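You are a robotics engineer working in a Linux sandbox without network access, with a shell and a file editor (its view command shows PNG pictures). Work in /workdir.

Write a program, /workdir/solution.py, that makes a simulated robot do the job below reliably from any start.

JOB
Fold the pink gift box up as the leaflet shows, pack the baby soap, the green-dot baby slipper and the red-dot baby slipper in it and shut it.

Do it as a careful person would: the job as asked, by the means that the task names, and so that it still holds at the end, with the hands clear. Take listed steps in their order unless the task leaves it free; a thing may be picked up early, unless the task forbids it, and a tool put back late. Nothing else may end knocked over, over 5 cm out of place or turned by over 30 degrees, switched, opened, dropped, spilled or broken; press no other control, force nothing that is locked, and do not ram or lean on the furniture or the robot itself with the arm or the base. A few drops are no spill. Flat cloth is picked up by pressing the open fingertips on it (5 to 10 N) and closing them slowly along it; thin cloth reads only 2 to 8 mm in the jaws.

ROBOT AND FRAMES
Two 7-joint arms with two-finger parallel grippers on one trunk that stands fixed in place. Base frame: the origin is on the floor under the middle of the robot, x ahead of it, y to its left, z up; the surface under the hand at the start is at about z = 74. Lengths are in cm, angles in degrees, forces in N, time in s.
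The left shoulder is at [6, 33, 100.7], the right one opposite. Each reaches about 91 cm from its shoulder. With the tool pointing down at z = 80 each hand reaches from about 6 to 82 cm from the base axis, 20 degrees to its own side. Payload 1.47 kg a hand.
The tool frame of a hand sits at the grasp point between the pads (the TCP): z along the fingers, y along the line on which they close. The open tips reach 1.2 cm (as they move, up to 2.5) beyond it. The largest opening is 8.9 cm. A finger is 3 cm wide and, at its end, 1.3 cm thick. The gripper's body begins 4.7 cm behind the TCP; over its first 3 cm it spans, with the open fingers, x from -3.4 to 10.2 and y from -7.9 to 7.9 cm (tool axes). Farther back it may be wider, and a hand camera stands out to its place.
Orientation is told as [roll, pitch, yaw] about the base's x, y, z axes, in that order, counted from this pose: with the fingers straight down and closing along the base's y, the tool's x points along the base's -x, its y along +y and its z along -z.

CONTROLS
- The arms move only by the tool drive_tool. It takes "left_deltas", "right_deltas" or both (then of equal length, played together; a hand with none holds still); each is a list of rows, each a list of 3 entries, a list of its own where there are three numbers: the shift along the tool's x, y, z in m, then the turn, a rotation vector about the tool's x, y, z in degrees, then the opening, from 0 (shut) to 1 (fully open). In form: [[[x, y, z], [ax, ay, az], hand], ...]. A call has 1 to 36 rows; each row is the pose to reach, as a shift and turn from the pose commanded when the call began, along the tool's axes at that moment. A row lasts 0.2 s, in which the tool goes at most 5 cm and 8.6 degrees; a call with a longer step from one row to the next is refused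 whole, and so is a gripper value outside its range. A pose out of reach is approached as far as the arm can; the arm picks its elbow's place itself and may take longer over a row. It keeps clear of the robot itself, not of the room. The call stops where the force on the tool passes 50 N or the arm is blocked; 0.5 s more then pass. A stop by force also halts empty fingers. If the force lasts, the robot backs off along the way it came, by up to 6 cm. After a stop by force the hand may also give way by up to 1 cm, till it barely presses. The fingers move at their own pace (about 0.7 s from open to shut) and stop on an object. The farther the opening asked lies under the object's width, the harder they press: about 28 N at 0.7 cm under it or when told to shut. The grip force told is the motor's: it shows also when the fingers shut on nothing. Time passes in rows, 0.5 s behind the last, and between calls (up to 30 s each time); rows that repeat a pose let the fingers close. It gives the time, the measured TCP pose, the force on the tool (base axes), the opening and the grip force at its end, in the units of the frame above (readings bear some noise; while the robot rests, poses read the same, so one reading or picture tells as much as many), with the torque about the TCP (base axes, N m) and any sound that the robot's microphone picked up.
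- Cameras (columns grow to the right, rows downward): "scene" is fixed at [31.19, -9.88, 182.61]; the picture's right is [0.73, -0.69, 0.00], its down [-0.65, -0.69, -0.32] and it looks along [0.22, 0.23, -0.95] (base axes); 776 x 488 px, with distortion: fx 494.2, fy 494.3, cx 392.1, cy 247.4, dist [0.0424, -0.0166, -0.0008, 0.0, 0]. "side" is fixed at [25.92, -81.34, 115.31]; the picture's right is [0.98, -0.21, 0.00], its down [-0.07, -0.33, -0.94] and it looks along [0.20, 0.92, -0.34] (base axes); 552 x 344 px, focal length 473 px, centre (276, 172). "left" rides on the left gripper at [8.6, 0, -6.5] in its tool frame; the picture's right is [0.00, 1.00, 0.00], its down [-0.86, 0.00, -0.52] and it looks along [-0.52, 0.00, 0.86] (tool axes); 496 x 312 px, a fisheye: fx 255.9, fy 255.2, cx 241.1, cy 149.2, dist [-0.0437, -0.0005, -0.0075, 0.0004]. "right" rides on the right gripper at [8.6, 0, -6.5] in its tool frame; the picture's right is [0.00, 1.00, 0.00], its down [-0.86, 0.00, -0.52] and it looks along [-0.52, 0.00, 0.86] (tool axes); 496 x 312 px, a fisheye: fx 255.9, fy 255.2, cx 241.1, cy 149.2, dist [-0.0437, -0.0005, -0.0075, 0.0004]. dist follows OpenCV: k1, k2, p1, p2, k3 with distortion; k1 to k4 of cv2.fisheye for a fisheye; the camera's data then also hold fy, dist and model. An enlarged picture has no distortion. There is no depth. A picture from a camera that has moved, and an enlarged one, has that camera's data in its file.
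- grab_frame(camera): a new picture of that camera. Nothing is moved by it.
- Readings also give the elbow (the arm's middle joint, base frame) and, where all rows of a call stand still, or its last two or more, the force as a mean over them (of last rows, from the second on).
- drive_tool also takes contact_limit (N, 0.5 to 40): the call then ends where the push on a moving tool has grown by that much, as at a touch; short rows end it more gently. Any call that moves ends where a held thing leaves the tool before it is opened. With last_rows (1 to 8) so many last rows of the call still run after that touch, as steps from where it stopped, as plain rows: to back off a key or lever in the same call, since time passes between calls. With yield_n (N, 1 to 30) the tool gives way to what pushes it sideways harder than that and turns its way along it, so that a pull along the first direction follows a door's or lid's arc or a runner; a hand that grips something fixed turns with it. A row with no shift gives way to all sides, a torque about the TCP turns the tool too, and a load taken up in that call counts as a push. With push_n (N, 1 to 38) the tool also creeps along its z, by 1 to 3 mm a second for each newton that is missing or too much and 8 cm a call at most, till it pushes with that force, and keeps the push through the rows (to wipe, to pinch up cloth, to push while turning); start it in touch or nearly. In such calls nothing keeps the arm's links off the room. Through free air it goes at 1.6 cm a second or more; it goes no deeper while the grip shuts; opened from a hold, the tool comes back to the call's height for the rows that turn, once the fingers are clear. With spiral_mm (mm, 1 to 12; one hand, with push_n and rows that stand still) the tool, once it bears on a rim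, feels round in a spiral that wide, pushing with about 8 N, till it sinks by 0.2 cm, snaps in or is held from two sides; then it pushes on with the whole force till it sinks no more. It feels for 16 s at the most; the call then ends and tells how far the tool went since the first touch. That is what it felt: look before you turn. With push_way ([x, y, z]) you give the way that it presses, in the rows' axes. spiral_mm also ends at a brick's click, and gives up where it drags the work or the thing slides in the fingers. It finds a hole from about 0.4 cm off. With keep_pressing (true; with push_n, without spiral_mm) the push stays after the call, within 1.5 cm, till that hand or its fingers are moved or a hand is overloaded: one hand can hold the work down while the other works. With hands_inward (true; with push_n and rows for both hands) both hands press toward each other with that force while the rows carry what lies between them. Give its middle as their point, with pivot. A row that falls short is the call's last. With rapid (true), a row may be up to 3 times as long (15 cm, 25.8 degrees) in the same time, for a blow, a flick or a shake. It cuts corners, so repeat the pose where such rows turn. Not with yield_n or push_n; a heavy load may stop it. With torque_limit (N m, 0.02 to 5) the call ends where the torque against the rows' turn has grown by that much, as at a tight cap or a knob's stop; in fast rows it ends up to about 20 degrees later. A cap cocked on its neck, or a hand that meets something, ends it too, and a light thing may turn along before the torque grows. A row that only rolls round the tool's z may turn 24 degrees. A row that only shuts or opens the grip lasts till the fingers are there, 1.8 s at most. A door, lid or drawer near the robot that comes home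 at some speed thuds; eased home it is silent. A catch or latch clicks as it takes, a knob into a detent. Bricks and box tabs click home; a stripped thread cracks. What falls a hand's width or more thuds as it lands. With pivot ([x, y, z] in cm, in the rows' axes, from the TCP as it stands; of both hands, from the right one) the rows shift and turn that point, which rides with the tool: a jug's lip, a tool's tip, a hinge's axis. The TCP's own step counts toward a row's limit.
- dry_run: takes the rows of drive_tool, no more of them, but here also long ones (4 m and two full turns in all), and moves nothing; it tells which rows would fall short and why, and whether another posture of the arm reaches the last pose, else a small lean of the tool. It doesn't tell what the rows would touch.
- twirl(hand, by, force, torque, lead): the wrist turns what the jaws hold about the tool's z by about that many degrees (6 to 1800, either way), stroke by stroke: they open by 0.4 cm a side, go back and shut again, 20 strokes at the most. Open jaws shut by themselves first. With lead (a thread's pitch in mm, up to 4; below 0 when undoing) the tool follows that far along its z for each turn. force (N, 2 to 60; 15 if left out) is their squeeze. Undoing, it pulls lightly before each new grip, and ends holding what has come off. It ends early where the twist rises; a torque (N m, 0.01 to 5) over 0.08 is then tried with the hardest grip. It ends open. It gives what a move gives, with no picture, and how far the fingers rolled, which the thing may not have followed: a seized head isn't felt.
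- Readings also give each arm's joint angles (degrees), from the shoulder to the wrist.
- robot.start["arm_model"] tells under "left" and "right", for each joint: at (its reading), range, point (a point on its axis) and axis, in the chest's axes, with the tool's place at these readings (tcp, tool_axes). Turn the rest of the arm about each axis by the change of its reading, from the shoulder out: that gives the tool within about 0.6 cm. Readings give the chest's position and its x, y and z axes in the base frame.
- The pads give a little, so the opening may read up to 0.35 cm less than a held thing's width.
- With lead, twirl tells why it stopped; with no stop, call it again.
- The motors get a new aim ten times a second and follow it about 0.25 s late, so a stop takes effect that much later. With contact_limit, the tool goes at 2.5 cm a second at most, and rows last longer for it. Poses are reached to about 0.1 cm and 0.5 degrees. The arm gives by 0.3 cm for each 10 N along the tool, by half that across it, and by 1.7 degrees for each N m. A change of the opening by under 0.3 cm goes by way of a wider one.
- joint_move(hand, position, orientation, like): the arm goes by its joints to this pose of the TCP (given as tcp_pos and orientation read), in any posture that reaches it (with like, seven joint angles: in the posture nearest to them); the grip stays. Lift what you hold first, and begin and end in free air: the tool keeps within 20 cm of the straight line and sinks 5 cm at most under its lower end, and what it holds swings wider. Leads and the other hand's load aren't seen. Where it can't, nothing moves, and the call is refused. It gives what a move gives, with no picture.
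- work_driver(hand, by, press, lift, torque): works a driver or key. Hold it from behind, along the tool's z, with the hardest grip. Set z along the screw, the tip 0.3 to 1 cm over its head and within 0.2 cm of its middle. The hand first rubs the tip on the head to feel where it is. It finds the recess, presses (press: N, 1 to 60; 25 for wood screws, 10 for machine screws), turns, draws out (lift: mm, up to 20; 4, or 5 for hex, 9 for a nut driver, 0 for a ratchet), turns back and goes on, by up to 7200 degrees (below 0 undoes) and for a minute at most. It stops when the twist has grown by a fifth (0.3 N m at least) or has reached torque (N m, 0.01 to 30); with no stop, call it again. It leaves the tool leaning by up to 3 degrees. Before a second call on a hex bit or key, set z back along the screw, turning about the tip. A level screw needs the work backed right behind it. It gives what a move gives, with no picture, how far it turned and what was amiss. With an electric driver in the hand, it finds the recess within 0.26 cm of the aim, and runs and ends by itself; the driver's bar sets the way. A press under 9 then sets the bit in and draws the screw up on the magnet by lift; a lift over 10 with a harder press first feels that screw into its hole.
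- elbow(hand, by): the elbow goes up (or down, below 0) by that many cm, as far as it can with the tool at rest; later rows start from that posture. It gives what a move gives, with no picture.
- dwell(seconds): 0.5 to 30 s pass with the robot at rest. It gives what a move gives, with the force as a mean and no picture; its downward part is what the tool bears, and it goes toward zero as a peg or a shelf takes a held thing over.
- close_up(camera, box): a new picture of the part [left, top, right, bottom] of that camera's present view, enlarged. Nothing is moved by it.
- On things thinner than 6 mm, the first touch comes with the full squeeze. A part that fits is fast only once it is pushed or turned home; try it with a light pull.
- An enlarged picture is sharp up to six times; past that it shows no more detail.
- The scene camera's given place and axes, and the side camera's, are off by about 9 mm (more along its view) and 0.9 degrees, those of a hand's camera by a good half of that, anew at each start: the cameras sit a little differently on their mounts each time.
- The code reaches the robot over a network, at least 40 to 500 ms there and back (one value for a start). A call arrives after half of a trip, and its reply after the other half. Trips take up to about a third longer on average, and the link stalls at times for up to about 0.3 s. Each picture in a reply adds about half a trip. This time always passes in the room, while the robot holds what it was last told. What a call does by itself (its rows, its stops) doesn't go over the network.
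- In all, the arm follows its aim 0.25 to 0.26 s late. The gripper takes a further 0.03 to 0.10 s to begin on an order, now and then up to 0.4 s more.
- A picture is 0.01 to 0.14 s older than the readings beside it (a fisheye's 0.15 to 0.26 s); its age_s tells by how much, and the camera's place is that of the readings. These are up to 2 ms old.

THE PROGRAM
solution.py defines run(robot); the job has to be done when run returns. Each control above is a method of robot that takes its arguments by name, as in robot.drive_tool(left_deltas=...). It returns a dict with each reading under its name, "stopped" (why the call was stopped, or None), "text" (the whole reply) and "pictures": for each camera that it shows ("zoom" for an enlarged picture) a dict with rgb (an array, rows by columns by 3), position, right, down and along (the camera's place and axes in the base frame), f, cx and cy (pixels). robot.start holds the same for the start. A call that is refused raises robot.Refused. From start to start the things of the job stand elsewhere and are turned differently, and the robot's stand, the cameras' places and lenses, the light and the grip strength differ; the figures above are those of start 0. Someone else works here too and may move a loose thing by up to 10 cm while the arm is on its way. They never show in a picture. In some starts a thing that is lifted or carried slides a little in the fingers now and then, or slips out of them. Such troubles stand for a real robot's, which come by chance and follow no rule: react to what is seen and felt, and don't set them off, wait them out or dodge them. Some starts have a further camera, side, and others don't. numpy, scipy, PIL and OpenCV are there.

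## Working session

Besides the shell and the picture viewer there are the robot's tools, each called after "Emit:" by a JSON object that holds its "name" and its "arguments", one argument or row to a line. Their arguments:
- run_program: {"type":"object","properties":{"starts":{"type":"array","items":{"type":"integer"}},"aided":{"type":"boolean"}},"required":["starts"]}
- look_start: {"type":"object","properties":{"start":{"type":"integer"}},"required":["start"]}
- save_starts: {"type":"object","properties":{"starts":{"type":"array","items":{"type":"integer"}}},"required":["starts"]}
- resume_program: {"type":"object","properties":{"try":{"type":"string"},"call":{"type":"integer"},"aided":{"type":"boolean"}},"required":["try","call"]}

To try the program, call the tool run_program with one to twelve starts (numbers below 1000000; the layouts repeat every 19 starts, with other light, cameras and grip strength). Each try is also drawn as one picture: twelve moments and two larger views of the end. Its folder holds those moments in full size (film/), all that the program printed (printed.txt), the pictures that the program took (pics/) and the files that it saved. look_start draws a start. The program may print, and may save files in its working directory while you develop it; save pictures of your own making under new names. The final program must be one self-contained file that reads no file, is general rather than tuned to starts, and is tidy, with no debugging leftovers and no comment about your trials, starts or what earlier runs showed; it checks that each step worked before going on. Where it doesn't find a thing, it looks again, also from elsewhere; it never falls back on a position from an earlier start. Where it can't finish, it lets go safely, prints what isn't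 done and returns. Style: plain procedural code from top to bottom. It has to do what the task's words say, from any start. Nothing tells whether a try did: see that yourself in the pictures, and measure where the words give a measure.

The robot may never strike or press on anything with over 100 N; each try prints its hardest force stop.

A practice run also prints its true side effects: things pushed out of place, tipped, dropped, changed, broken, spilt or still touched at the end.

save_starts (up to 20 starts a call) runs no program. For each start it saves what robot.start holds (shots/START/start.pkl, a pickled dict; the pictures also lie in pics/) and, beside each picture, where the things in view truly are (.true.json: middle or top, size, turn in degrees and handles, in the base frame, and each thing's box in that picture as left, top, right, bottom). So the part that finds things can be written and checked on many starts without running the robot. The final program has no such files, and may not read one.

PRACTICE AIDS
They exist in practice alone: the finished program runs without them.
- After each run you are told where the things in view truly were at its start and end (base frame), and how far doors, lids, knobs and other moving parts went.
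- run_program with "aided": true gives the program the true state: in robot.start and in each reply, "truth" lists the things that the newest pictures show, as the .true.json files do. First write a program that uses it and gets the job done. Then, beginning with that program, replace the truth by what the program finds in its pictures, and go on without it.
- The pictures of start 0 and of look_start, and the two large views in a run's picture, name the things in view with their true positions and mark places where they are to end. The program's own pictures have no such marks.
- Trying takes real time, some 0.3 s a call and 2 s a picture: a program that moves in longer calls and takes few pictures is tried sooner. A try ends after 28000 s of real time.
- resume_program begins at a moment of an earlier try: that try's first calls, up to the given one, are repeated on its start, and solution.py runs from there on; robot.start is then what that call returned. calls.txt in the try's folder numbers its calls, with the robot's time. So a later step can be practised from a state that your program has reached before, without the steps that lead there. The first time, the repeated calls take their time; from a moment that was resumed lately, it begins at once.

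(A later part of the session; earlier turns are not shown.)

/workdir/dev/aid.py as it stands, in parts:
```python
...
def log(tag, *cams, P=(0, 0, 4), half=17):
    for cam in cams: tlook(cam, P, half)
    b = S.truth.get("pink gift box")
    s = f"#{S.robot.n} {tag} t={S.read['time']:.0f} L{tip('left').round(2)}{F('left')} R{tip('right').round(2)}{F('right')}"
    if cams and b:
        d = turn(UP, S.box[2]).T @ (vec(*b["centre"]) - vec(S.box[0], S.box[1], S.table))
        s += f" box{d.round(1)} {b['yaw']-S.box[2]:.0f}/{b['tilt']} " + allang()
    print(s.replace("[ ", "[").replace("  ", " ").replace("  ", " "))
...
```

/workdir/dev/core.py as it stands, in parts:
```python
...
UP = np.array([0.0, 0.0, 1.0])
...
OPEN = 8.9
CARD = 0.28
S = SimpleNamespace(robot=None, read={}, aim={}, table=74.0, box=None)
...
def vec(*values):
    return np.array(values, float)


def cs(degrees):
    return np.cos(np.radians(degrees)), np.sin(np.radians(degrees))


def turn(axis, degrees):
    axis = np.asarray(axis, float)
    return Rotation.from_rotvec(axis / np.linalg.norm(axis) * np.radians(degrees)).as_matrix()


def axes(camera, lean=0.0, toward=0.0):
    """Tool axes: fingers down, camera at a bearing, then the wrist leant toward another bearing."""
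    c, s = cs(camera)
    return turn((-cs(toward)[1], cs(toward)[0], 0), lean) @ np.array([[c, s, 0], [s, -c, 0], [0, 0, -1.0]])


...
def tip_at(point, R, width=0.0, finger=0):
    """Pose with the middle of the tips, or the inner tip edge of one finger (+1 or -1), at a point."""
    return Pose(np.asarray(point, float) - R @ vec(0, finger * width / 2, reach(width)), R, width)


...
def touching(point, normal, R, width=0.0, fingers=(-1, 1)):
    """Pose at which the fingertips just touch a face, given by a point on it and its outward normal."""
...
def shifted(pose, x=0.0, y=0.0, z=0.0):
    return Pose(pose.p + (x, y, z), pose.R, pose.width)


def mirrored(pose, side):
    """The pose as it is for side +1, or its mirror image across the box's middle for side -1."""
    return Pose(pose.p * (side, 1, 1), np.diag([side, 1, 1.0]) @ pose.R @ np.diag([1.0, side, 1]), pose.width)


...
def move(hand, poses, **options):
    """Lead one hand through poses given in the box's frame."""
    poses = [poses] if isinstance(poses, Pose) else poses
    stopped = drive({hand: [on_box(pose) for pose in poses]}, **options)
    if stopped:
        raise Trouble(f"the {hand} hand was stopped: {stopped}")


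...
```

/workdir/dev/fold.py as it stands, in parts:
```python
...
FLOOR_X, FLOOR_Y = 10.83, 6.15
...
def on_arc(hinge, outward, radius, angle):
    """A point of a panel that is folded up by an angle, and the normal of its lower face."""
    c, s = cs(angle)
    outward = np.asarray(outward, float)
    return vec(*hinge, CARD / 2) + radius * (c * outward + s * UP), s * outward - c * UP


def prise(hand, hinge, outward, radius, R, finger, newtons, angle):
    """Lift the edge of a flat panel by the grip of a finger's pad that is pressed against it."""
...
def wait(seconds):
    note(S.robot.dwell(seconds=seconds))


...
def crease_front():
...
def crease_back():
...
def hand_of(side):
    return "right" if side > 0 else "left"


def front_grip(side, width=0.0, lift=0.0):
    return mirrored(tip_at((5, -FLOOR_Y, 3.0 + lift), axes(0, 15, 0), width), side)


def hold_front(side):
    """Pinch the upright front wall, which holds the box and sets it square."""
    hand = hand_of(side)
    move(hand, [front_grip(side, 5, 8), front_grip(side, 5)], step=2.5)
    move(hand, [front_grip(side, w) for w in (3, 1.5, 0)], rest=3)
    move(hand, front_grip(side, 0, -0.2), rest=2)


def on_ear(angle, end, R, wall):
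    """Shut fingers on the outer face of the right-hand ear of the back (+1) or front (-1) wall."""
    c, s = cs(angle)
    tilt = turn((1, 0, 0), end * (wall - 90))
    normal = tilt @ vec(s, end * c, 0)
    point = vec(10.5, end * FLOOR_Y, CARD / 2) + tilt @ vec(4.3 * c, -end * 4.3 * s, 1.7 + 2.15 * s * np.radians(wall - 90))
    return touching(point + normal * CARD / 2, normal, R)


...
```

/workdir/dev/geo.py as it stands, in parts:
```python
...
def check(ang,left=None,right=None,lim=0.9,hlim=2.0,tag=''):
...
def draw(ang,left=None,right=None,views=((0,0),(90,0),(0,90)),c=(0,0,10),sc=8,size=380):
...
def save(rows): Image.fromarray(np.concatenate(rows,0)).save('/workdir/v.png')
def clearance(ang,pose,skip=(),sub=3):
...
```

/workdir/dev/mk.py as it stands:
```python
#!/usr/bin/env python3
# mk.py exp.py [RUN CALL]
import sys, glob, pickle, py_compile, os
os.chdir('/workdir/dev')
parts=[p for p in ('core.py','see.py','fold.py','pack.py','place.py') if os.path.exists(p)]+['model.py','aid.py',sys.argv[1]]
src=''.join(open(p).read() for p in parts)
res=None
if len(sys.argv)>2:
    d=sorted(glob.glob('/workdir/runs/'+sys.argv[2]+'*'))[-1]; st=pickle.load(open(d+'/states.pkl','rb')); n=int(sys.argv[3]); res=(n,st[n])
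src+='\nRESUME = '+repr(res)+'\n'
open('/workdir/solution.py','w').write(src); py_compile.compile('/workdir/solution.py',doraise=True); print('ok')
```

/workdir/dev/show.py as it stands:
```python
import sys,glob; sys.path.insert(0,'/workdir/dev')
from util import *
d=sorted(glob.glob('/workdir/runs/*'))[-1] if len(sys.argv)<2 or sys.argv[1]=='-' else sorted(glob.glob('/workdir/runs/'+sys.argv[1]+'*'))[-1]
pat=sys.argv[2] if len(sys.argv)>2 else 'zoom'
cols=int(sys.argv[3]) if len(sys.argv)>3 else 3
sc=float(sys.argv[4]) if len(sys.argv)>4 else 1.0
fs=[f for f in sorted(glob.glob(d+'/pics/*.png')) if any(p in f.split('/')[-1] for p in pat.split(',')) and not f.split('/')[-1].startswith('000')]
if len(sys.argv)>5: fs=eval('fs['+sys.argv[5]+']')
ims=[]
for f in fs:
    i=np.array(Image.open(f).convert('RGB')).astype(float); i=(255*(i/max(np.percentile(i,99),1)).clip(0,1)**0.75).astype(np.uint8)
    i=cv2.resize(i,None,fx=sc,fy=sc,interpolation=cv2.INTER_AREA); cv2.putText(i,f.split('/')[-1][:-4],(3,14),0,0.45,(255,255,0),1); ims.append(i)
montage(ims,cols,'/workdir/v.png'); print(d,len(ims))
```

View /workdir/v.png

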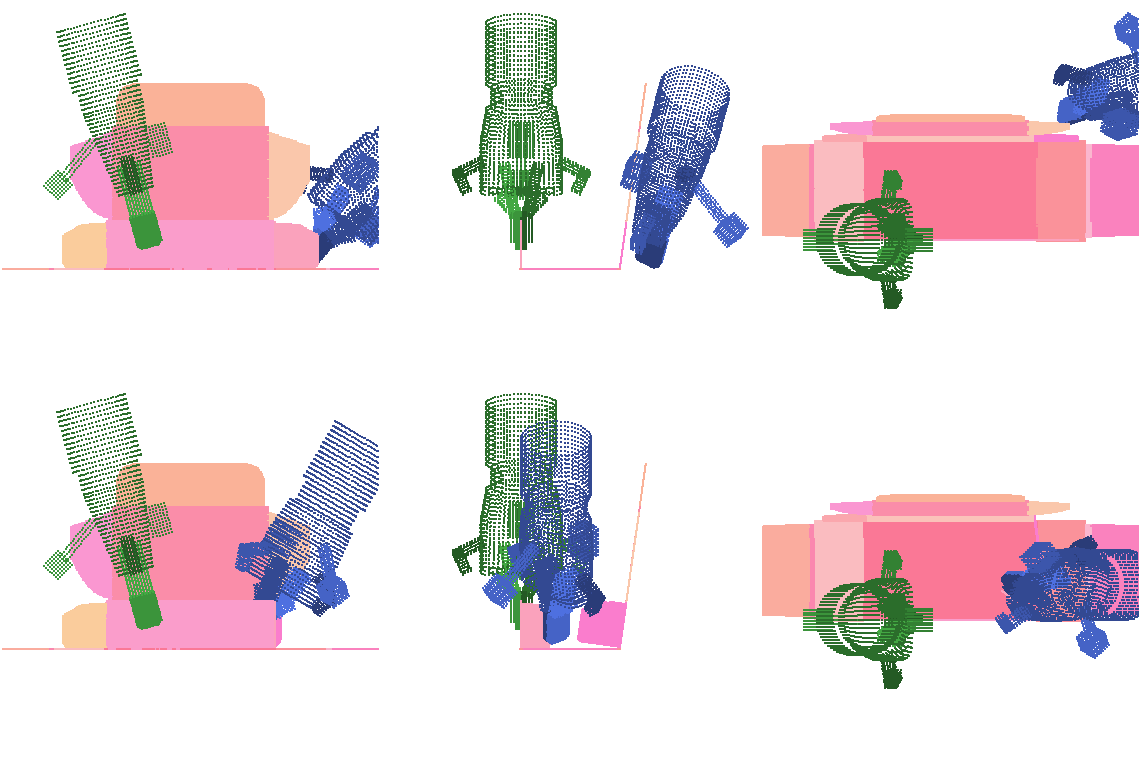

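```bash
cd /workdir/dev; cat > g4.py <<'E'
from geo import *
exec(open('fold.py').read())
for cam,lean in ((70,42),(90,42),(70,50),(90,50),(50,42)):
  print(cam,lean)
  for tw in (20,10,0,-10,-20,-30,-40):
    print(tw,[ round(min(clearance({'back':b,'front':90,'Rbear':max(a,0)},on_ear(a,1,axes(cam,lean,tw),82),skip=('Rbear',),sub=5)[0] for b in (79,86)),1) for a in (-22,-10,0,10,20,30,45,60,80,100,120,138)])
E
python3 g4.py | sed 's/np.float64//g;s/[()]//g'
```

```text
70 42
20 [2.5, 2.5, 2.5, 1.9, 1.3, 1.0, 0.1, 0.0, 0.0, 0.0, 0.0, 0.0]
10 [2.1, 2.1, 1.9, 1.5, 0.8, 0.1, 0.0, 0.0, 0.0, 0.0, 0.7, 0.0]
0 [1.9, 1.7, 1.3, 0.5, 0.0, 0.0, 0.0, 0.0, 0.2, 1.0, 2.1, 1.3]
-10 [1.2, 0.7, 0.1, 0.0, 0.0, 0.0, 0.0, 0.7, 1.4, 1.5, 1.8, 1.6]
-20 [0.0, 0.0, 0.0, 0.0, 0.0, 0.0, 1.0, 1.6, 1.6, 1.6, 1.6, 1.2]
-30 [0.0, 0.1, 0.0, 0.0, 0.4, 1.1, 1.8, 1.8, 1.8, 1.8, 1.5, 0.7]
-40 [0.0, 0.0, 0.0, 0.6, 1.3, 2.0, 2.1, 2.1, 2.1, 1.9, 1.5, 0.2]
90 42
20 [1.8, 1.5, 1.1, 0.4, 0.0, 0.0, 0.0, 0.0, 0.0, 0.6, 0.0, 0.0]
10 [1.4, 0.6, 0.0, 0.0, 0.0, 0.0, 0.0, 0.3, 1.0, 1.8, 1.3, 0.3]
0 [0.0, 0.0, 0.0, 0.0, 0.0, 0.2, 0.9, 1.3, 1.5, 1.6, 0.8, 0.4]
-10 [0.0, 0.0, 0.0, 0.0, 0.5, 1.3, 1.7, 1.7, 1.7, 1.4, 0.3, 0.0]
-20 [0.0, 0.0, 0.1, 0.8, 1.4, 1.9, 2.2, 2.1, 2.0, 1.1, 0.0, 0.0]
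-30 [0.0, 0.4, 0.8, 1.3, 2.0, 2.6, 2.6, 2.5, 2.1, 0.8, 0.0, 0.0]
-40 [0.0, 0.5, 1.2, 1.9, 2.6, 3.1, 3.1, 3.0, 2.0, 0.6, 0.4, 0.0]
70 50
20 [1.2, 1.2, 1.2, 1.2, 1.2, 1.2, 0.8, 0.0, 0.0, 0.0, 0.0, 0.0]
10 [0.8, 0.8, 0.8, 0.8, 0.8, 0.8, 0.0, 0.0, 0.0, 0.0, 0.7, 0.0]
0 [0.5, 0.5, 0.5, 0.5, 0.5, 0.5, 0.1, 0.0, 0.1, 0.4, 0.8, 0.8]
-10 [0.4, 0.4, 0.4, 0.4, 0.4, 0.4, 0.2, 0.1, 0.1, 0.2, 0.4, 0.4]
-20 [0.3, 0.3, 0.5, 0.5, 0.5, 0.4, 0.2, 0.2, 0.2, 0.2, 0.2, 0.2]
-30 [0.2, 0.1, 0.4, 0.7, 0.7, 0.7, 0.4, 0.4, 0.4, 0.4, 0.2, 0.1]
-40 [0.0, 0.0, 0.7, 1.0, 1.0, 0.9, 0.7, 0.7, 0.8, 0.8, 0.4, 0.1]
90 50
20 [0.4, 0.4, 0.4, 0.4, 0.2, 0.0, 0.0, 0.0, 0.2, 0.8, 0.1, 0.0]
10 [0.3, 0.3, 0.3, 0.1, 0.2, 0.0, 0.0, 0.1, 0.1, 0.4, 0.5, 0.4]
0 [0.4, 0.1, 0.3, 0.3, 0.3, 0.3, 0.4, 0.1, 0.2, 0.2, 0.2, 0.2]
-10 [0.1, 0.1, 0.4, 0.6, 0.6, 0.6, 0.6, 0.4, 0.4, 0.2, 0.2, 0.2]
-20 [0.0, 0.0, 0.7, 0.9, 0.9, 0.9, 0.9, 0.7, 0.7, 0.3, 0.2, 0.0]
-30 [0.2, 1.0, 1.4, 1.4, 1.4, 1.4, 1.4, 1.2, 1.2, 0.8, 0.4, 0.0]
-40 [0.7, 1.5, 2.0, 2.0, 2.0, 2.0, 1.9, 1.8, 1.8, 1.4, 0.8, 0.0]
50 42
20 [1.4, 1.4, 1.4, 1.4, 1.4, 1.5, 1.4, 0.8, 0.1, 0.0, 0.0, 0.0]
10 [2.0, 2.0, 2.0, 2.1, 2.1, 2.0, 1.2, 0.2, 0.0, 0.0, 0.0, 0.0]
0 [2.3, 2.3, 2.3, 2.3, 2.1, 1.5, 0.4, 0.0, 0.0, 0.0, 0.0, 0.0]
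-10 [2.0, 1.9, 1.9, 2.0, 1.4, 0.8, 0.1, 0.0, 0.0, 0.0, 0.0, 0.4]
-20 [1.7, 1.7, 1.6, 1.1, 0.6, 0.3, 0.0, 0.0, 0.6, 0.8, 1.0, 1.1]
-30 [0.7, 0.8, 0.4, 0.2, 0.4, 0.0, 0.2, 0.9, 1.6, 1.6, 1.5, 0.5]
-40 [0.0, 0.0, 0.0, 0.0, 0.0, 0.2, 1.1, 1.6, 1.6, 1.6, 1.6, 0.1]
```

```bash
cd /workdir/dev; python3 - <<'E'
s=open('fold.py').read()
i=s.index('def on_ear')
s=s[:i]+'''def on_ear(angle, end):
    """Shut fingers on the outer face of the right-hand ear of the back (+1) or front (-1) wall."""
    if end > 0:
        wall, height = 82, 1.9
        R = axes(*(np.interp(angle, (0, 60, 90, 120, 140), values) for values in ((90, 90, 70, 70, 70), (47, 45, 42, 42, 42), (-40, -40, -35, -15, -10))))
    else:
        wall, height, R = 90, 2.4, axes(-50, 30, 0)
    c, s = cs(angle)
    tilt = turn((1, 0, 0), end * (wall - 90))
    normal = tilt @ vec(s, end * c, 0)
    point = vec(10.5, end * FLOOR_Y, 0) + tilt @ vec(4.3 * c, -end * 4.3 * s, height + 2.15 * s * np.radians(wall - 90))
    return touching(point + normal * CARD / 2, normal, R)


def fold_ears(side):
    hand = hand_of(side)
    for end in (1, -1):
        start = on_ear(-14, end)
        move(hand, [mirrored(pose, side) for pose in (shifted(start, x=6, z=3), shifted(start, x=4), start)], step=2.5)
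        move(hand, [mirrored(on_ear(a, end), side) for a in np.linspace(0, 138, 13)], step=1.0)
        log("ear", "side", P=(8 * side, 0, 4), half=12)
        wait(4)
        move(hand, [mirrored(pose, side) for pose in [on_ear(a, end) for a in (120, 100, 80, 60)] + [shifted(on_ear(60, end), x=7, z=3)]], step=2)
        log("ear rest", "side", P=(8 * side, 0, 4), half=12)
'''
open('fold.py','w').write(s)
E
cat > e4.py <<'E'


def main():
    crease_front()
    crease_back()
    flap = touching((-21.8, 0, CARD), UP, axes(180, 15, 180), OPEN)
    move("left", [shifted(flap, z=0.5), shifted(flap, y=-4, z=11)], step=2.5)
    hold_front(-1)
    log("held", "side"); print(S.read["left_width"], S.read["left_ft_torque"])
    fold_ears(1)
    log("end", "scene")
E
python3 mk.py e4.py 037 29
```

```text
ok
```

Emit:
{"name": "resume_program", "arguments": {
  "try": "037_start10",
  "call": 29,
  "aided": true
}}

```text
start 10: the program ran to its end; ended at 165 s after 33 calls; force stops 0; side effects: gift front is still touched; picture: runs/040_start10/film.png
truly, at the start (base frame, cm): pink gift box middle [45.3, 6.1, 74.1], turned -95.0 degrees; baby soap middle [54.7, 40.9, 75.2], turned -145.0 degrees; pink gift box inside top [45.7, 6.1, 74.3], turned -95.0 degrees; green-dot baby slipper middle [39.3, 36.2, 75.6], turned -107.0 degrees; red-dot baby slipper middle [48.8, -22.9, 75.6], turned -85.0 degrees; pink gift box left inner wall middle [47.1, 26.7, 74.1], turned to 0.0 degrees (shut 90.0, open 0.0); pink gift box right outer wall middle [44.1, -7.7, 74.1], turned to 0.0 degrees (shut 90.0, open 0.0); pink gift box right wall top middle [43.7, -11.1, 74.1], turned to 0.0 degrees (shut 90.0, open 0.0); pink gift box left wall top middle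 [46.8, 23.3, 74.1], turned to 0.0 degrees (shut 90.0, open 0.0); pink gift box right inner wall middle [43.5, -14.4, 74.1], turned to 0.0 degrees (shut 90.0, open 0.0); pink gift box right back ear middle [53.1, -7.9, 74.1], turned to 0.0 degrees (shut 90.0, open 0.0); pink gift box left front ear middle [37.4, 20.1, 74.1], turned to -0.0 degrees (shut 90.0, open 0.0); pink gift box left outer wall middle [46.5, 20.0, 74.1], turned to 0.0 degrees (shut 90.0, open 0.0); pink gift box right front ear middle [35.1, -6.2, 74.1], turned to -0.0 degrees (shut 90.0, open 0.0); pink gift box back wall middle [54.5, 5.3, 74.1], turned to -0.0 degrees (shut 90.0, open 0.0); pink gift box right lid wing middle [62.5, -7.4, 74.1], turned to 0.0 degrees (shut 90.0, open 0.0)
truly, at the end (base frame, cm): pink gift box middle [45.3, 6.2, 74.2], turned -95.0 degrees; baby soap middle [54.7, 40.9, 75.2], turned -145.0 degrees; pink gift box inside top [45.7, 6.1, 74.3], turned -95.0 degrees; green-dot baby slipper middle [39.3, 36.2, 75.6], turned -107.0 degrees; red-dot baby slipper middle [48.8, -22.9, 75.6], turned -85.0 degrees; pink gift box front wall middle [39.2, 6.7, 77.2], turned to 89.8 degrees (shut 90.0, open 0.0); pink gift box right inner wall middle [43.6, -14.4, 74.2], turned to -0.0 degrees (shut 90.0, open 0.0); pink gift box left front ear middle [40.4, 19.9, 77.1], turned to 0.0 degrees (shut 90.0, open 0.0); pink gift box right wall top middle [43.9, -11.1, 74.2], turned to -0.0 degrees (shut 90.0, open 0.0); pink gift box right outer wall middle [44.1, -7.7, 74.2], turned to 0.0 degrees (shut 90.0, open 0.0); pink gift box left outer wall middle [46.6, 20.0, 74.2], turned to 0.1 degrees (shut 90.0, open 0.0); pink gift box right front ear middle [41.0, -4.5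, 77.1], turned to 80.0 degrees (shut 90.0, open 0.0); pink gift box right back ear middle [48.8, -5.2, 77.7], turned to 79.6 degrees (shut 90.0, open 0.0); pink gift box left wall top middle [46.8, 23.4, 74.2], turned to -0.2 degrees (shut 90.0, open 0.0); pink gift box back wall middle [52.4, 5.5, 77.1], turned to 72.8 degrees (shut 90.0, open 0.0); pink gift box left back ear middle [53.5, 18.7, 76.9], turned to -0.9 degrees (shut 90.0, open 0.0)
truly, parts that move: pink gift box left inner wall turns from 90 (shut) to 0 (open) degrees: 0 at the start, 0 to 0.2 on the way, 0.2 at the end; pink gift box right outer wall turns from 90 (shut) to 0 (open) degrees: 0 at the start, 0 to 0.3 on the way, 0 at the end; pink gift box right wall top turns from 90 (shut) to 0 (open) degrees: 0 at the start, 0 to 0 on the way, -0 at the end; pink gift box left wall top turns from 90 (shut) to 0 (open) degrees: 0 at the start, -0.2 to 0 on the way, -0.2 at the end; pink gift box right inner wall turns from 90 (shut) to 0 (open) degrees: 0 at the start, 0 to 0 on the way, -0 at the end; pink gift box right back ear turns from 90 (shut) to 0 (open) degrees: 0 at the start, -4.9 to 138.4 on the way, 79.6 at the end; pink gift box left front ear turns from 90 (shut) to 0 (open) degrees: -0 at the start, -0 to -0 on the way, 0 at the end; pink gift box left outer wall turns from 90 (shut) to 0 (open) degrees: 0 at the start, -0.1 to 0.4 on the way, 0.1 at the end
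#33 front t=83 L[-20.64 0.11 0.6 ][0.8 -2. 18.4] R[-5.08 1.77 4.37][0.5 -3.4 3. ] box[0.2 0.3 0.1] 0/0 back=40 front=134
#36 front rest t=93 L[-20.63 0.11 0.6 ][0. -1.6 17.8] R[-5.06 -5.08 14.15][0.1 1.1 0. ] box[0.2 0.3 0.2] 0/0 back=40 front=78
#39 back t=106 L[-20.62 0.08 0.58][-0.5 -3.1 19.1] R[3.63 2.11 5.23][2.2 1.5 3.7] box[0.2 0.1 0.1] 0/0 back=137 front=78 Lbear=-2 lid=4 Rbear=-2 Rwing=1
#43 back rest t=117 L[-20.62 0.08 0.58][0.1 -2.6 17.2] R[17.04 12.91 10.64][0.2 -0.7 0.7] box[0.2 0.1 0.2] 0/0 back=77 front=78 Lbear=-1 lid=1 Rbear=-1 Rwing=1
#48 held t=127 L[-4.96 -6.11 3.06][-1.9 -1.7 8. ] R[17.04 12.9 10.64][-0.3 0.1 -0.3] box[-0. 0.1 0.1] 0/0 back=73 front=90 Lbear=-1 Rbear=-1 Rwing=1
0.28 [-0.06, 0.04, -0.1]
#51 ear t=135 L[-4.96 -6.04 3.01][-0.5 -0.3 7.4] R[7.25 1.88 1.67][-0.1 -1.4 0.5] box[-0. 0.1 0.1] 0/0 back=77 front=90 Lbear=-1 Rbear=138 Rwing=1
#54 ear rest t=144 L[-4.96 -6.05 2.97][-0.3 -0.3 5.8] R[20.42 4.21 5.03][-0.2 0.5 -0.4] box[-0. 0.1 0.1] 0/0 back=74 front=90 Lbear=-1 Rbear=80 Rwing=1
#57 ear t=154 L[-5.02 -6.1 2.94][-1.7 -0.8 5.5] R[7.53 -1.76 1.88][1.1 1.3 0. ] box[-0.1 0.1 0.2] 0/0 back=73 front=90 Lbear=-1 Rbear=80 Rfear=138 Rwing=1
#60 ear rest t=163 L[-4.99 -6.1 2.93][0.6 0.4 3.6] R[20.78 -3.66 4.63][-0.2 0.4 0.5] box[-0. 0.1 0.2] 0/0 back=73 front=90 Lbear=-1 Rbear=80 Rfear=80 Rwing=1
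#62 end t=163 L[-4.99 -6.1 2.93][0.6 0.4 3.6] R[20.78 -3.66 4.63][-0.2 0.4 0.5] box[-0.1 0.1 0.2] 0/0 back=73 front=90 Lbear=-1 Rbear=80 Rfear=80 Rwing=1
```

```bash
cd /workdir; python3 dev/show.py - zoom 4 0.5
```

```text
/workdir/runs/040_start10 10
```

View /workdir/v.png

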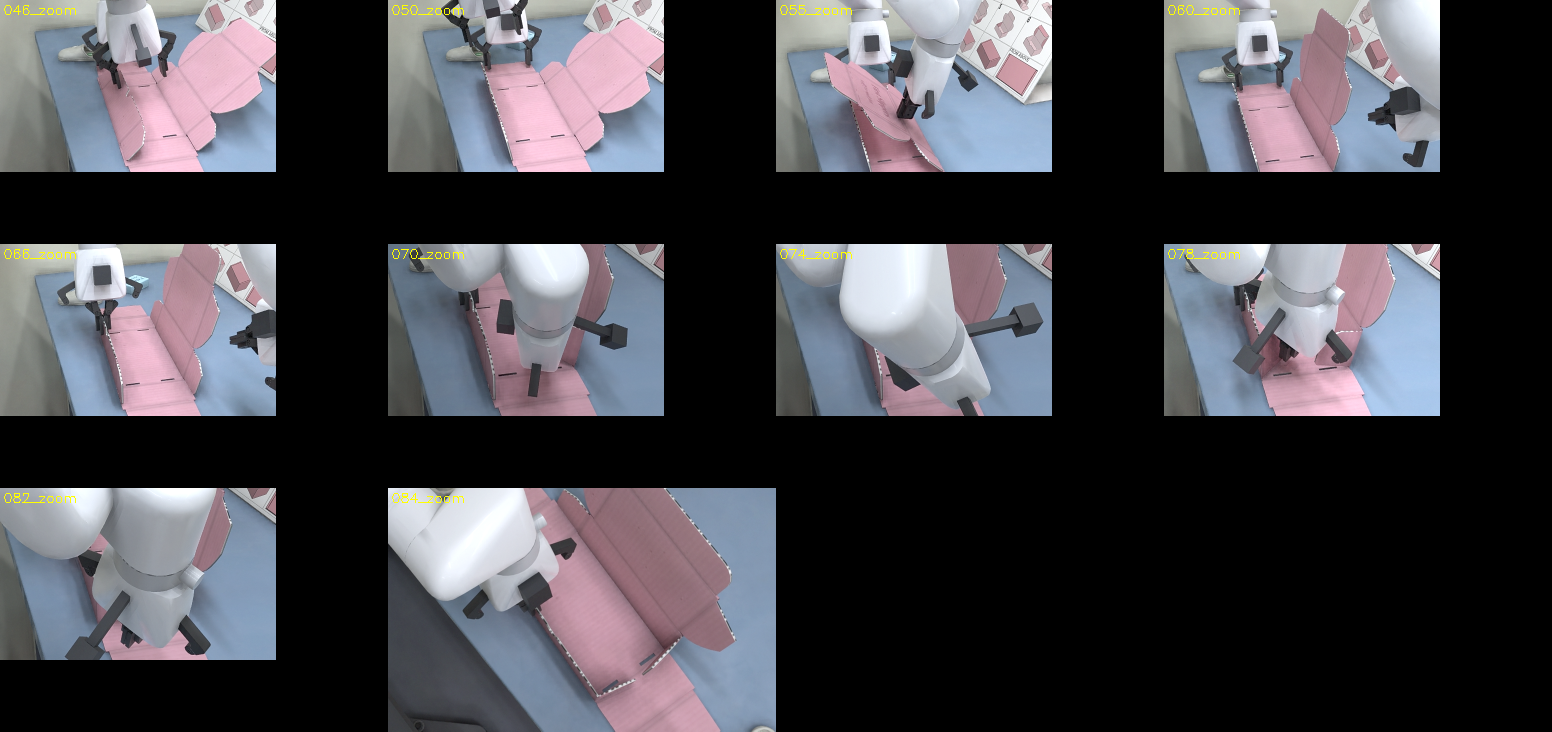

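```bash
cd /workdir/dev; cat >> fold.py <<'E'


FLAP = 12.67


def on_flap_edge(angle, low, push, lean=0.0, width=OPEN):
    """The outer finger's pad against the free edge of the right-hand side flap."""
    point = on_arc((FLOOR_X, 0), (1, 0, 0), FLAP, angle)[0]
    return tip_at(point - (push, 0, low), axes(90, lean, -90), width, 1)


def on_inner_wall(x, z, width):
    """The inner finger's tip at a place in the cross-section of the right-hand side wall."""
    return tip_at((x, 0, z), axes(90, 28, -90), width, -1)
E
cat > e5.py <<'E'


def main():
    R = axes(90)
    move("right", [tip_at((24.5, -2, 9), axes(10, 10, 0), 0, 1), tip_at((24.2, 0, 6), R, OPEN, 1)])
    way = prise("right", (FLOOR_X, 0), (1, 0, 0), FLAP, R, 1, 5, 35)
    log("up", "side", P=(14, 0, 4), half=12)
    move("right", [shifted(p, x=0.5) for p in way[-3:-8:-2]] + [shifted(way[-7], x=2.5)], step=2)
    move("right", [on_flap_edge(0, -0.3, -0.7)], step=2)
    log("hover", "side", P=(14, 0, 4), half=12)
    move("right", [on_flap_edge(*s) for s in ((0, -0.3, 0.2), (9, 1.4, 0.6), (18, 1.5, 0.6), (27, 1.6, 0.5), (36, 1.7, 0.4, 8))], step=0.5)
    log("36", "side", P=(14, 0, 4), half=12)
    move("right", [on_flap_edge(*s) for s in ((45, 1.9, 0.3, 18, 8), (55, 2.1, 0.2, 28, 7), (65, 2.3, 0.1, 28, 6), (75, 2.4, 0, 28, 5), (85, 2.4, 0, 28, 5), (95, 2.4, 0, 28, 5))], step=0.9)
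    log("95", "side", P=(14, 0, 4), half=12)
    wait(3)
    log("95", "side", P=(14, 0, 4), half=12)
    move("right", [on_flap_edge(*s) for s in ((75, 2.4, 0, 28, 5), (55, 2.1, -0.3, 28, 5), (42, 1, -1, 28, 5), (42, -5, -1, 28, 5))], step=2)
    log("rest", "side", P=(14, 0, 4), half=12)
E
cat > g5.py <<'E'
from geo import *
exec(open('fold.py').read())
L=front_grip(-1)
base={'front':90,'back':76,'Rbear':82,'Rfear':82}
for s in ((27, 1.6, 0.5), (36, 1.7, 0.4, 8),(45, 1.9, 0.3, 18, 8), (55, 2.1, 0.2, 28, 7), (65, 2.3, 0.1, 28, 6), (75, 2.4, 0, 28, 5), (85, 2.4, 0, 28, 5), (95, 2.4, 0, 28, 5)):
    check({**base,'Router':min(s[0],90)},L,on_flap_edge(*s),lim=1.5,hlim=4,tag=str(s))
for b,x,z,w in ((0,12.3,10.5,7),(45,8,9.5,7),(90,5.8,7,7),(135,6.5,4,5.5),(180,10,2.5,1)):
    check({**base,'Router':90,'Rtop':b/2,'Rinner':b/2},L,on_inner_wall(x,z,w),lim=1.5,hlim=4,tag=str(b))
save([draw({**base,'Router':90},L,on_flap_edge(95,2.4,0,28,5)),draw({**base,'Router':90,'Rtop':45,'Rinner':45},L,on_inner_wall(5.8,7,7))])
E
python3 g5.py | sed 's/L.pad[^;]*; //g; s/L.link[^;]*; //g'
```

```text
(27, 1.6, 0.5) R.pad+/Rinner 0.0; R.cam/Rwing 1.0
(36, 1.7, 0.4, 8) R.pad+/Rinner 0.0; R.cam/Rwing 0.9
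(45, 1.9, 0.3, 18, 8) R.pad+/Rinner 0.0; R.link+/Rinner 1.4
(55, 2.1, 0.2, 28, 7) R.pad+/Rinner 0.0; R.link+/Rinner 0.9
(65, 2.3, 0.1, 28, 6) R.pad+/Rinner 0.0; R.link+/Rinner 0.7
(75, 2.4, 0, 28, 5) R.pad+/Rinner 0.0; R.link+/Rinner 0.7
(85, 2.4, 0, 28, 5) R.pad+/Rinner 0.0; R.link+/Rinner 0.7; HANDS sbox/knuckle- 4.0
(95, 2.4, 0, 28, 5) R.pad+/Rinner 0.0; R.link+/Rinner 0.6; HANDS sbox/knuckle- 1.8
0 R.pad-/Rinner 0.0; R.link-/Rinner 0.8
45 R.pad-/Rinner 0.0
90 R.pad-/Rinner 0.0; HANDS sbox/knuckle- 3.1
135 HANDS sbox/knuckle- 3.9
180 R.pad+/Rbear 0.2; R.pad+/Rfear 0.0; R.pad+/Router 0.0; R.pad+/Rtop 0.2; R.link+/Rfear 0.2; R.link+/Router 0.2; R.link+/Rtop 0.3; R.link+/Rinner 0.9; R.pad-/Rtop 0.2; R.pad-/Rinner 0.0; R.link-/Rfear 1.1; R.link-/Router 0.9; R.link-/Rtop 0.3; R.link-/Rinner 0.2; R.body/Rtop 1.5
```

View /workdir/v.png

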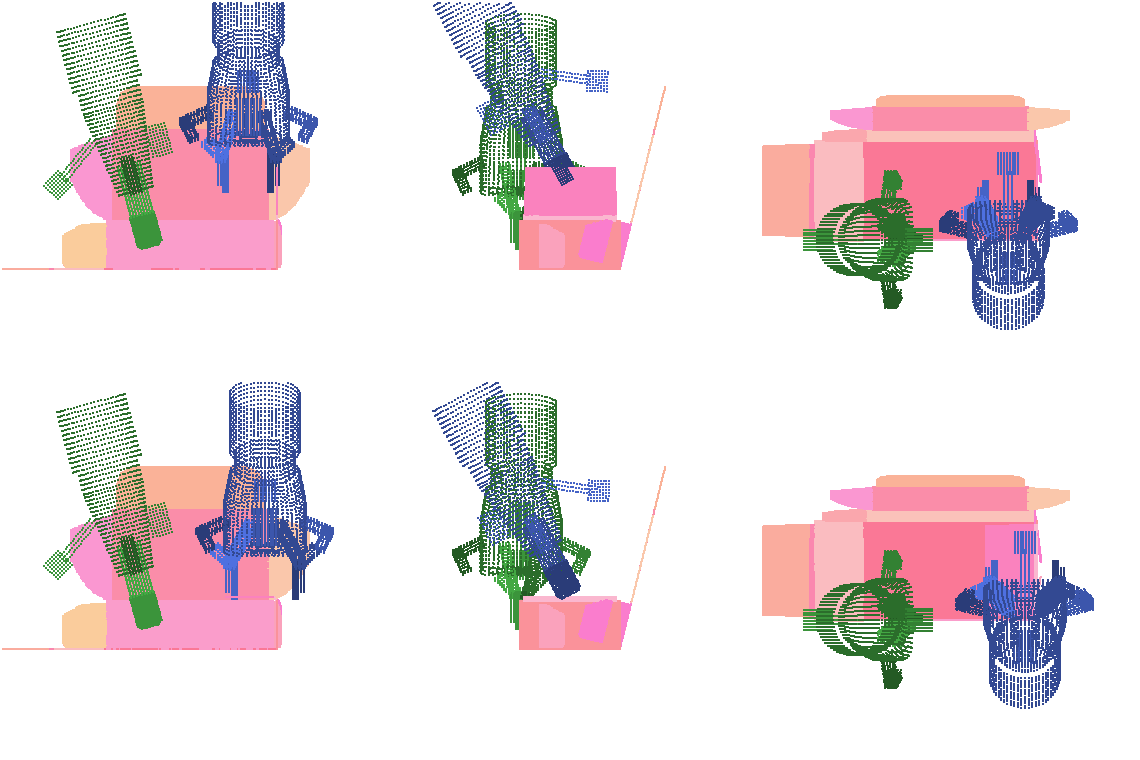

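```bash
cd /workdir/dev; sed -i 's/tip_at((5, -FLOOR_Y, 3.0 + lift), axes(0, 15, 0), width)/tip_at((6, -FLOOR_Y, 3.0 + lift), axes(0, 20, 0), width)/' fold.py
cat > e5.py <<'E'


def main():
    move("left", [front_grip(-1, 3)], rest=3)
    move("left", [front_grip(-1, 0)], rest=3)
    move("left", front_grip(-1, 0, -0.2), rest=2)
    R = axes(90)
    move("right", [tip_at((24.5, -2, 9), axes(10, 10, 0), 0, 1), tip_at((24.2, 0, 6), R, OPEN, 1)])
    way = prise("right", (FLOOR_X, 0), (1, 0, 0), FLAP, R, 1, 5, 28)
    log("up", "side", P=(14, 0, 4), half=12)
    move("right", [shifted(p, x=0.5) for p in way[-3:-8:-2]] + [shifted(way[-7], x=2.5)], step=2)
    move("right", [on_flap_edge(0, -0.3, -0.7)], step=2)
    log("hover", "side", P=(14, 0, 4), half=12)
    move("right", [on_flap_edge(*s) for s in ((0, -0.3, 0.2), (9, 1.4, 0.6), (18, 1.5, 0.6, 5), (27, 1.6, 0.5, 12), (36, 1.7, 0.4, 20))], step=0.5)
    log("36", "side", P=(14, 0, 4), half=12)
    move("right", [on_flap_edge(*s) for s in ((45, 1.9, 0.3, 26, 8), (55, 2.1, 0.2, 28, 7), (65, 2.3, 0.1, 28, 6), (75, 2.4, 0, 28, 5), (85, 2.4, 0, 28, 4), (95, 2.4, 0, 28, 4))], step=0.9)
    log("95", "side", P=(14, 0, 4), half=12)
    wait(3)
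    log("95", "side", P=(14, 0, 4), half=12)
    move("right", [on_flap_edge(*s) for s in ((75, 2.4, 0, 28, 7), (55, 2.1, -0.3, 28, 7), (42, 1, -1, 28, 7), (42, -5, -1, 28, 7))], step=2)
    log("rest", "side", P=(14, 0, 4), half=12)
E
python3 mk.py e5.py 040 62
```

```text
ok
```

Emit:
{"name": "resume_program", "arguments": {
  "try": "040_start10",
  "call": 62,
  "aided": true
}}

```text
start 10: the program ran to its end; ended at 206 s after 22 calls; force stops 0; side effects: gift front is still touched; picture: runs/041_start10/film.png
truly, at the start (base frame, cm): pink gift box middle [45.3, 6.1, 74.1], turned -95.0 degrees; baby soap middle [54.7, 40.9, 75.2], turned -145.0 degrees; pink gift box inside top [45.7, 6.1, 74.3], turned -95.0 degrees; green-dot baby slipper middle [39.3, 36.2, 75.6], turned -107.0 degrees; red-dot baby slipper middle [48.8, -22.9, 75.6], turned -85.0 degrees; pink gift box left inner wall middle [47.1, 26.7, 74.1], turned to 0.0 degrees (shut 90.0, open 0.0); pink gift box right outer wall middle [44.1, -7.7, 74.1], turned to 0.0 degrees (shut 90.0, open 0.0); pink gift box right wall top middle [43.7, -11.1, 74.1], turned to 0.0 degrees (shut 90.0, open 0.0); pink gift box left wall top middle [46.8, 23.3, 74.1], turned to 0.0 degrees (shut 90.0, open 0.0); pink gift box right inner wall middle [43.5, -14.4, 74.1], turned to 0.0 degrees (shut 90.0, open 0.0); pink gift box right back ear middle [53.1, -7.9, 74.1], turned to 0.0 degrees (shut 90.0, open 0.0); pink gift box left front ear middle [37.4, 20.1, 74.1], turned to -0.0 degrees (shut 90.0, open 0.0); pink gift box left outer wall middle [46.5, 20.0, 74.1], turned to 0.0 degrees (shut 90.0, open 0.0); pink gift box right front ear middle [35.1, -6.2, 74.1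], turned to -0.0 degrees (shut 90.0, open 0.0); pink gift box back wall middle [54.5, 5.3, 74.1], turned to -0.0 degrees (shut 90.0, open 0.0); pink gift box right lid wing middle [62.5, -7.4, 74.1], turned to 0.0 degrees (shut 90.0, open 0.0)
truly, at the end (base frame, cm): pink gift box middle [45.4, 6.2, 74.2], turned -95.0 degrees; baby soap middle [54.7, 40.9, 75.2], turned -145.0 degrees; pink gift box inside top [45.8, 6.2, 74.3], turned -95.0 degrees; green-dot baby slipper middle [39.3, 36.2, 75.6], turned -107.0 degrees; red-dot baby slipper middle [48.8, -22.9, 75.6], turned -85.0 degrees; pink gift box front wall middle [39.3, 6.8, 77.2], turned to 89.6 degrees (shut 90.0, open 0.0); pink gift box left front ear middle [40.5, 20.0, 77.1], turned to 0.0 degrees (shut 90.0, open 0.0); pink gift box left outer wall middle [46.7, 20.1, 74.2], turned to 0.2 degrees (shut 90.0, open 0.0); pink gift box right lid wing middle [54.5, -6.6, 85.7], turned to 1.3 degrees (shut 90.0, open 0.0); pink gift box left wall top middle [47.0, 23.5, 74.2], turned to -0.2 degrees (shut 90.0, open 0.0); pink gift box right front ear middle [41.0, -4.4, 77.1], turned to 79.6 degrees (shut 90.0, open 0.0); pink gift box right back ear middle [49.0, -5.2, 77.8], turned to 78.7 degrees (shut 90.0, open 0.0); pink gift box right wall top middle [43.8, -11.0, 74.2], turned to 0.2 degrees (shut 90.0, open 0.0); pink gift box back wall middle [52.6, 5.6, 77.0], turned to 70.2 degrees (shut 90.0, open 0.0); pink gift box left back ear middle [53.8, 18.8, 76.9], turned to -0.9 degrees (shut 90.0, open 0.0); pink gift box right inner wall middle [43.5, -14.3, 74.2], turned to -0.0 degrees (shut 90.0, open 0.0)
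truly, parts that move: pink gift box left inner wall turns from 90 (shut) to 0 (open) degrees: 0 at the start, 0 to 0.2 on the way, 0.2 at the end; pink gift box right outer wall turns from 90 (shut) to 0 (open) degrees: 0 at the start, 0 to 0.7 on the way, 0 at the end; pink gift box right wall top turns from 90 (shut) to 0 (open) degrees: 0 at the start, -0.6 to 0.3 on the way, 0.2 at the end; pink gift box left wall top turns from 90 (shut) to 0 (open) degrees: 0 at the start, -0.2 to 0 on the way, -0.2 at the end; pink gift box right inner wall turns from 90 (shut) to 0 (open) degrees: 0 at the start, -0.7 to 0.2 on the way, -0 at the end; pink gift box right back ear turns from 90 (shut) to 0 (open) degrees: 0 at the start, -4.5 to 137.4 on the way, 78.7 at the end; pink gift box left front ear turns from 90 (shut) to 0 (open) degrees: -0 at the start, -0 to -0 on the way, 0 at the end; pink gift box left outer wall turns from 90 (shut) to 0 (open) degrees: 0 at the start, 0 to 0.4 on the way, 0.2 at the end
#69 pre0.40 t=176 L[-5.9 -6.08 2.91][0.2 -0.1 4.5] R[18.9 0.06 0.03][3.5 -1.3 5.8]
#70 pre0.76 t=178 L[-6. -6.06 2.92][-3.9 -1.1 5.4] R[18.72 0.12 0.07][6.6 -0.2 4.3]
#73 up t=183 L[-5.88 -6.07 2.88][-0.9 -0.8 4.4] R[16.67 -0.01 5.95][0.4 -0.5 0.2] box[-0.2 0.1 0.2] 0/0 back=70 front=90 Lbear=-1 Rbear=79 Rfear=79 Rwing=1
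#76 hover t=188 L[-5.82 -6.05 2.86][0.6 -0.3 4.8] R[19.99 0.06 0.28][-0.4 -0.3 1.2] box[-0.2 0.1 0.2] 0/0 back=70 front=90 Lbear=-1 Rbear=79 Rfear=79 Rwing=1
#78 36 t=193 L[-5.82 -6.07 2.85][0.6 -0.1 5. ] R[16.26 0.01 5.79][0.3 -0.3 0.4] box[-0.1 0.1 0.2] 0/0 back=70 front=90 Lbear=-1 Rbear=79 Rfear=80 Rwing=1
#80 95 t=197 L[-5.8 -6.05 2.86][0.8 0.7 4.4] R[7.6 0.09 10.25][-0.2 -0.4 -0.2] box[-0.1 0.1 0.2] 0/0 back=70 front=90 Lbear=-1 Rbear=79 Rfear=80 Rwing=1
#82 95 t=202 L[-5.8 -6.05 2.86][0.7 0.3 4.4] R[7.64 0.08 10.23][0. -0.2 0. ] box[-0.1 0.1 0.2] 0/0 back=70 front=90 Lbear=-1 Rbear=79 Rfear=80 Rwing=1
#84 rest t=205 L[-5.81 -6.07 2.86][1.4 0.8 4. ] R[17.66 0.11 13.48][-0. 0.3 -0.5] box[-0.1 0.1 0.2] 0/0 back=70 front=90 Lbear=-1 Rbear=79 Rfear=80 Rwing=1
```

```bash
cd /workdir; python3 dev/show.py - zoom 3 0.8
```

```text
/workdir/runs/041_start10 7
```

View /workdir/v.png

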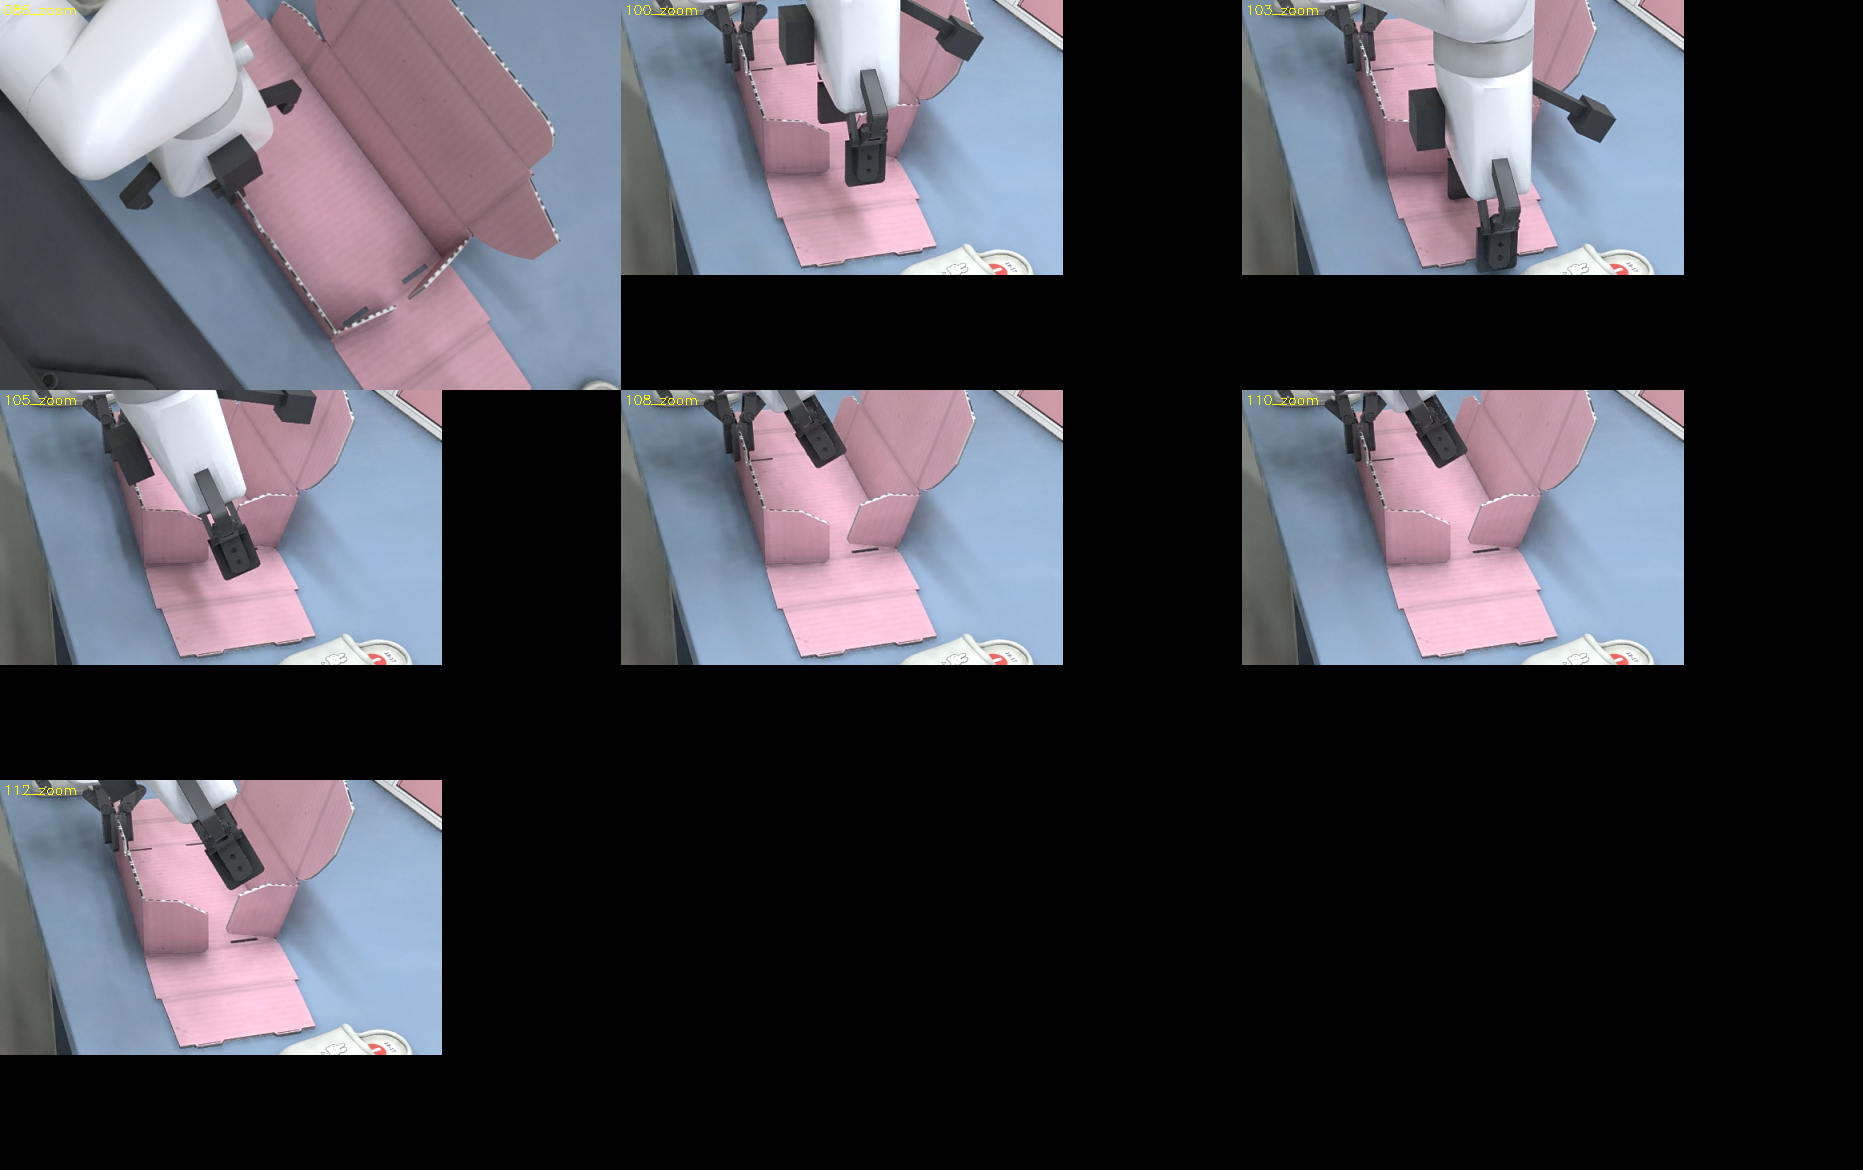

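```bash
cd /workdir/dev; python3 - <<'E'
s=open('fold.py').read()
s=s.replace("return tip_at(point - (push, 0, low), axes(90, lean, -90), width, 1)","return tip_at(point - (push, 0, low), axes(90, lean, -90) @ turn((1, 0, 0), 2.5), width, 1)")
open('fold.py','w').write(s)
s=open('e5.py').read()
s=s.replace("R = axes(90)","R = axes(90, 2.5, 0)")
s=s.replace('''    move("left", [front_grip(-1, 3)], rest=3)
    move("left", [front_grip(-1, 0)], rest=3)
    move("left", front_grip(-1, 0, -0.2), rest=2)
''','')
open('e5.py','w').write(s)
from core import *
print((axes(90,0,-90)@turn((1,0,0),2.5)).round(3), axes(90,2.5,0).round(3))
E
sed -n 62,68p ../runs/041*/calls.txt; python3 mk.py e5.py 041 65
```

```text
[[ 0.     0.999 -0.044]
 [ 1.    -0.     0.   ]
 [ 0.    -0.044 -0.999]] [[ 0.     0.999 -0.044]
 [ 1.    -0.     0.   ]
 [-0.    -0.044 -0.999]]
62 160.1 s close_up
63 162.2 s drive_tool
64 164.3 s drive_tool
65 165.9 s drive_tool
66 170.9 s drive_tool
67 172.2 s drive_tool
68 173.7 s drive_tool
ok
```

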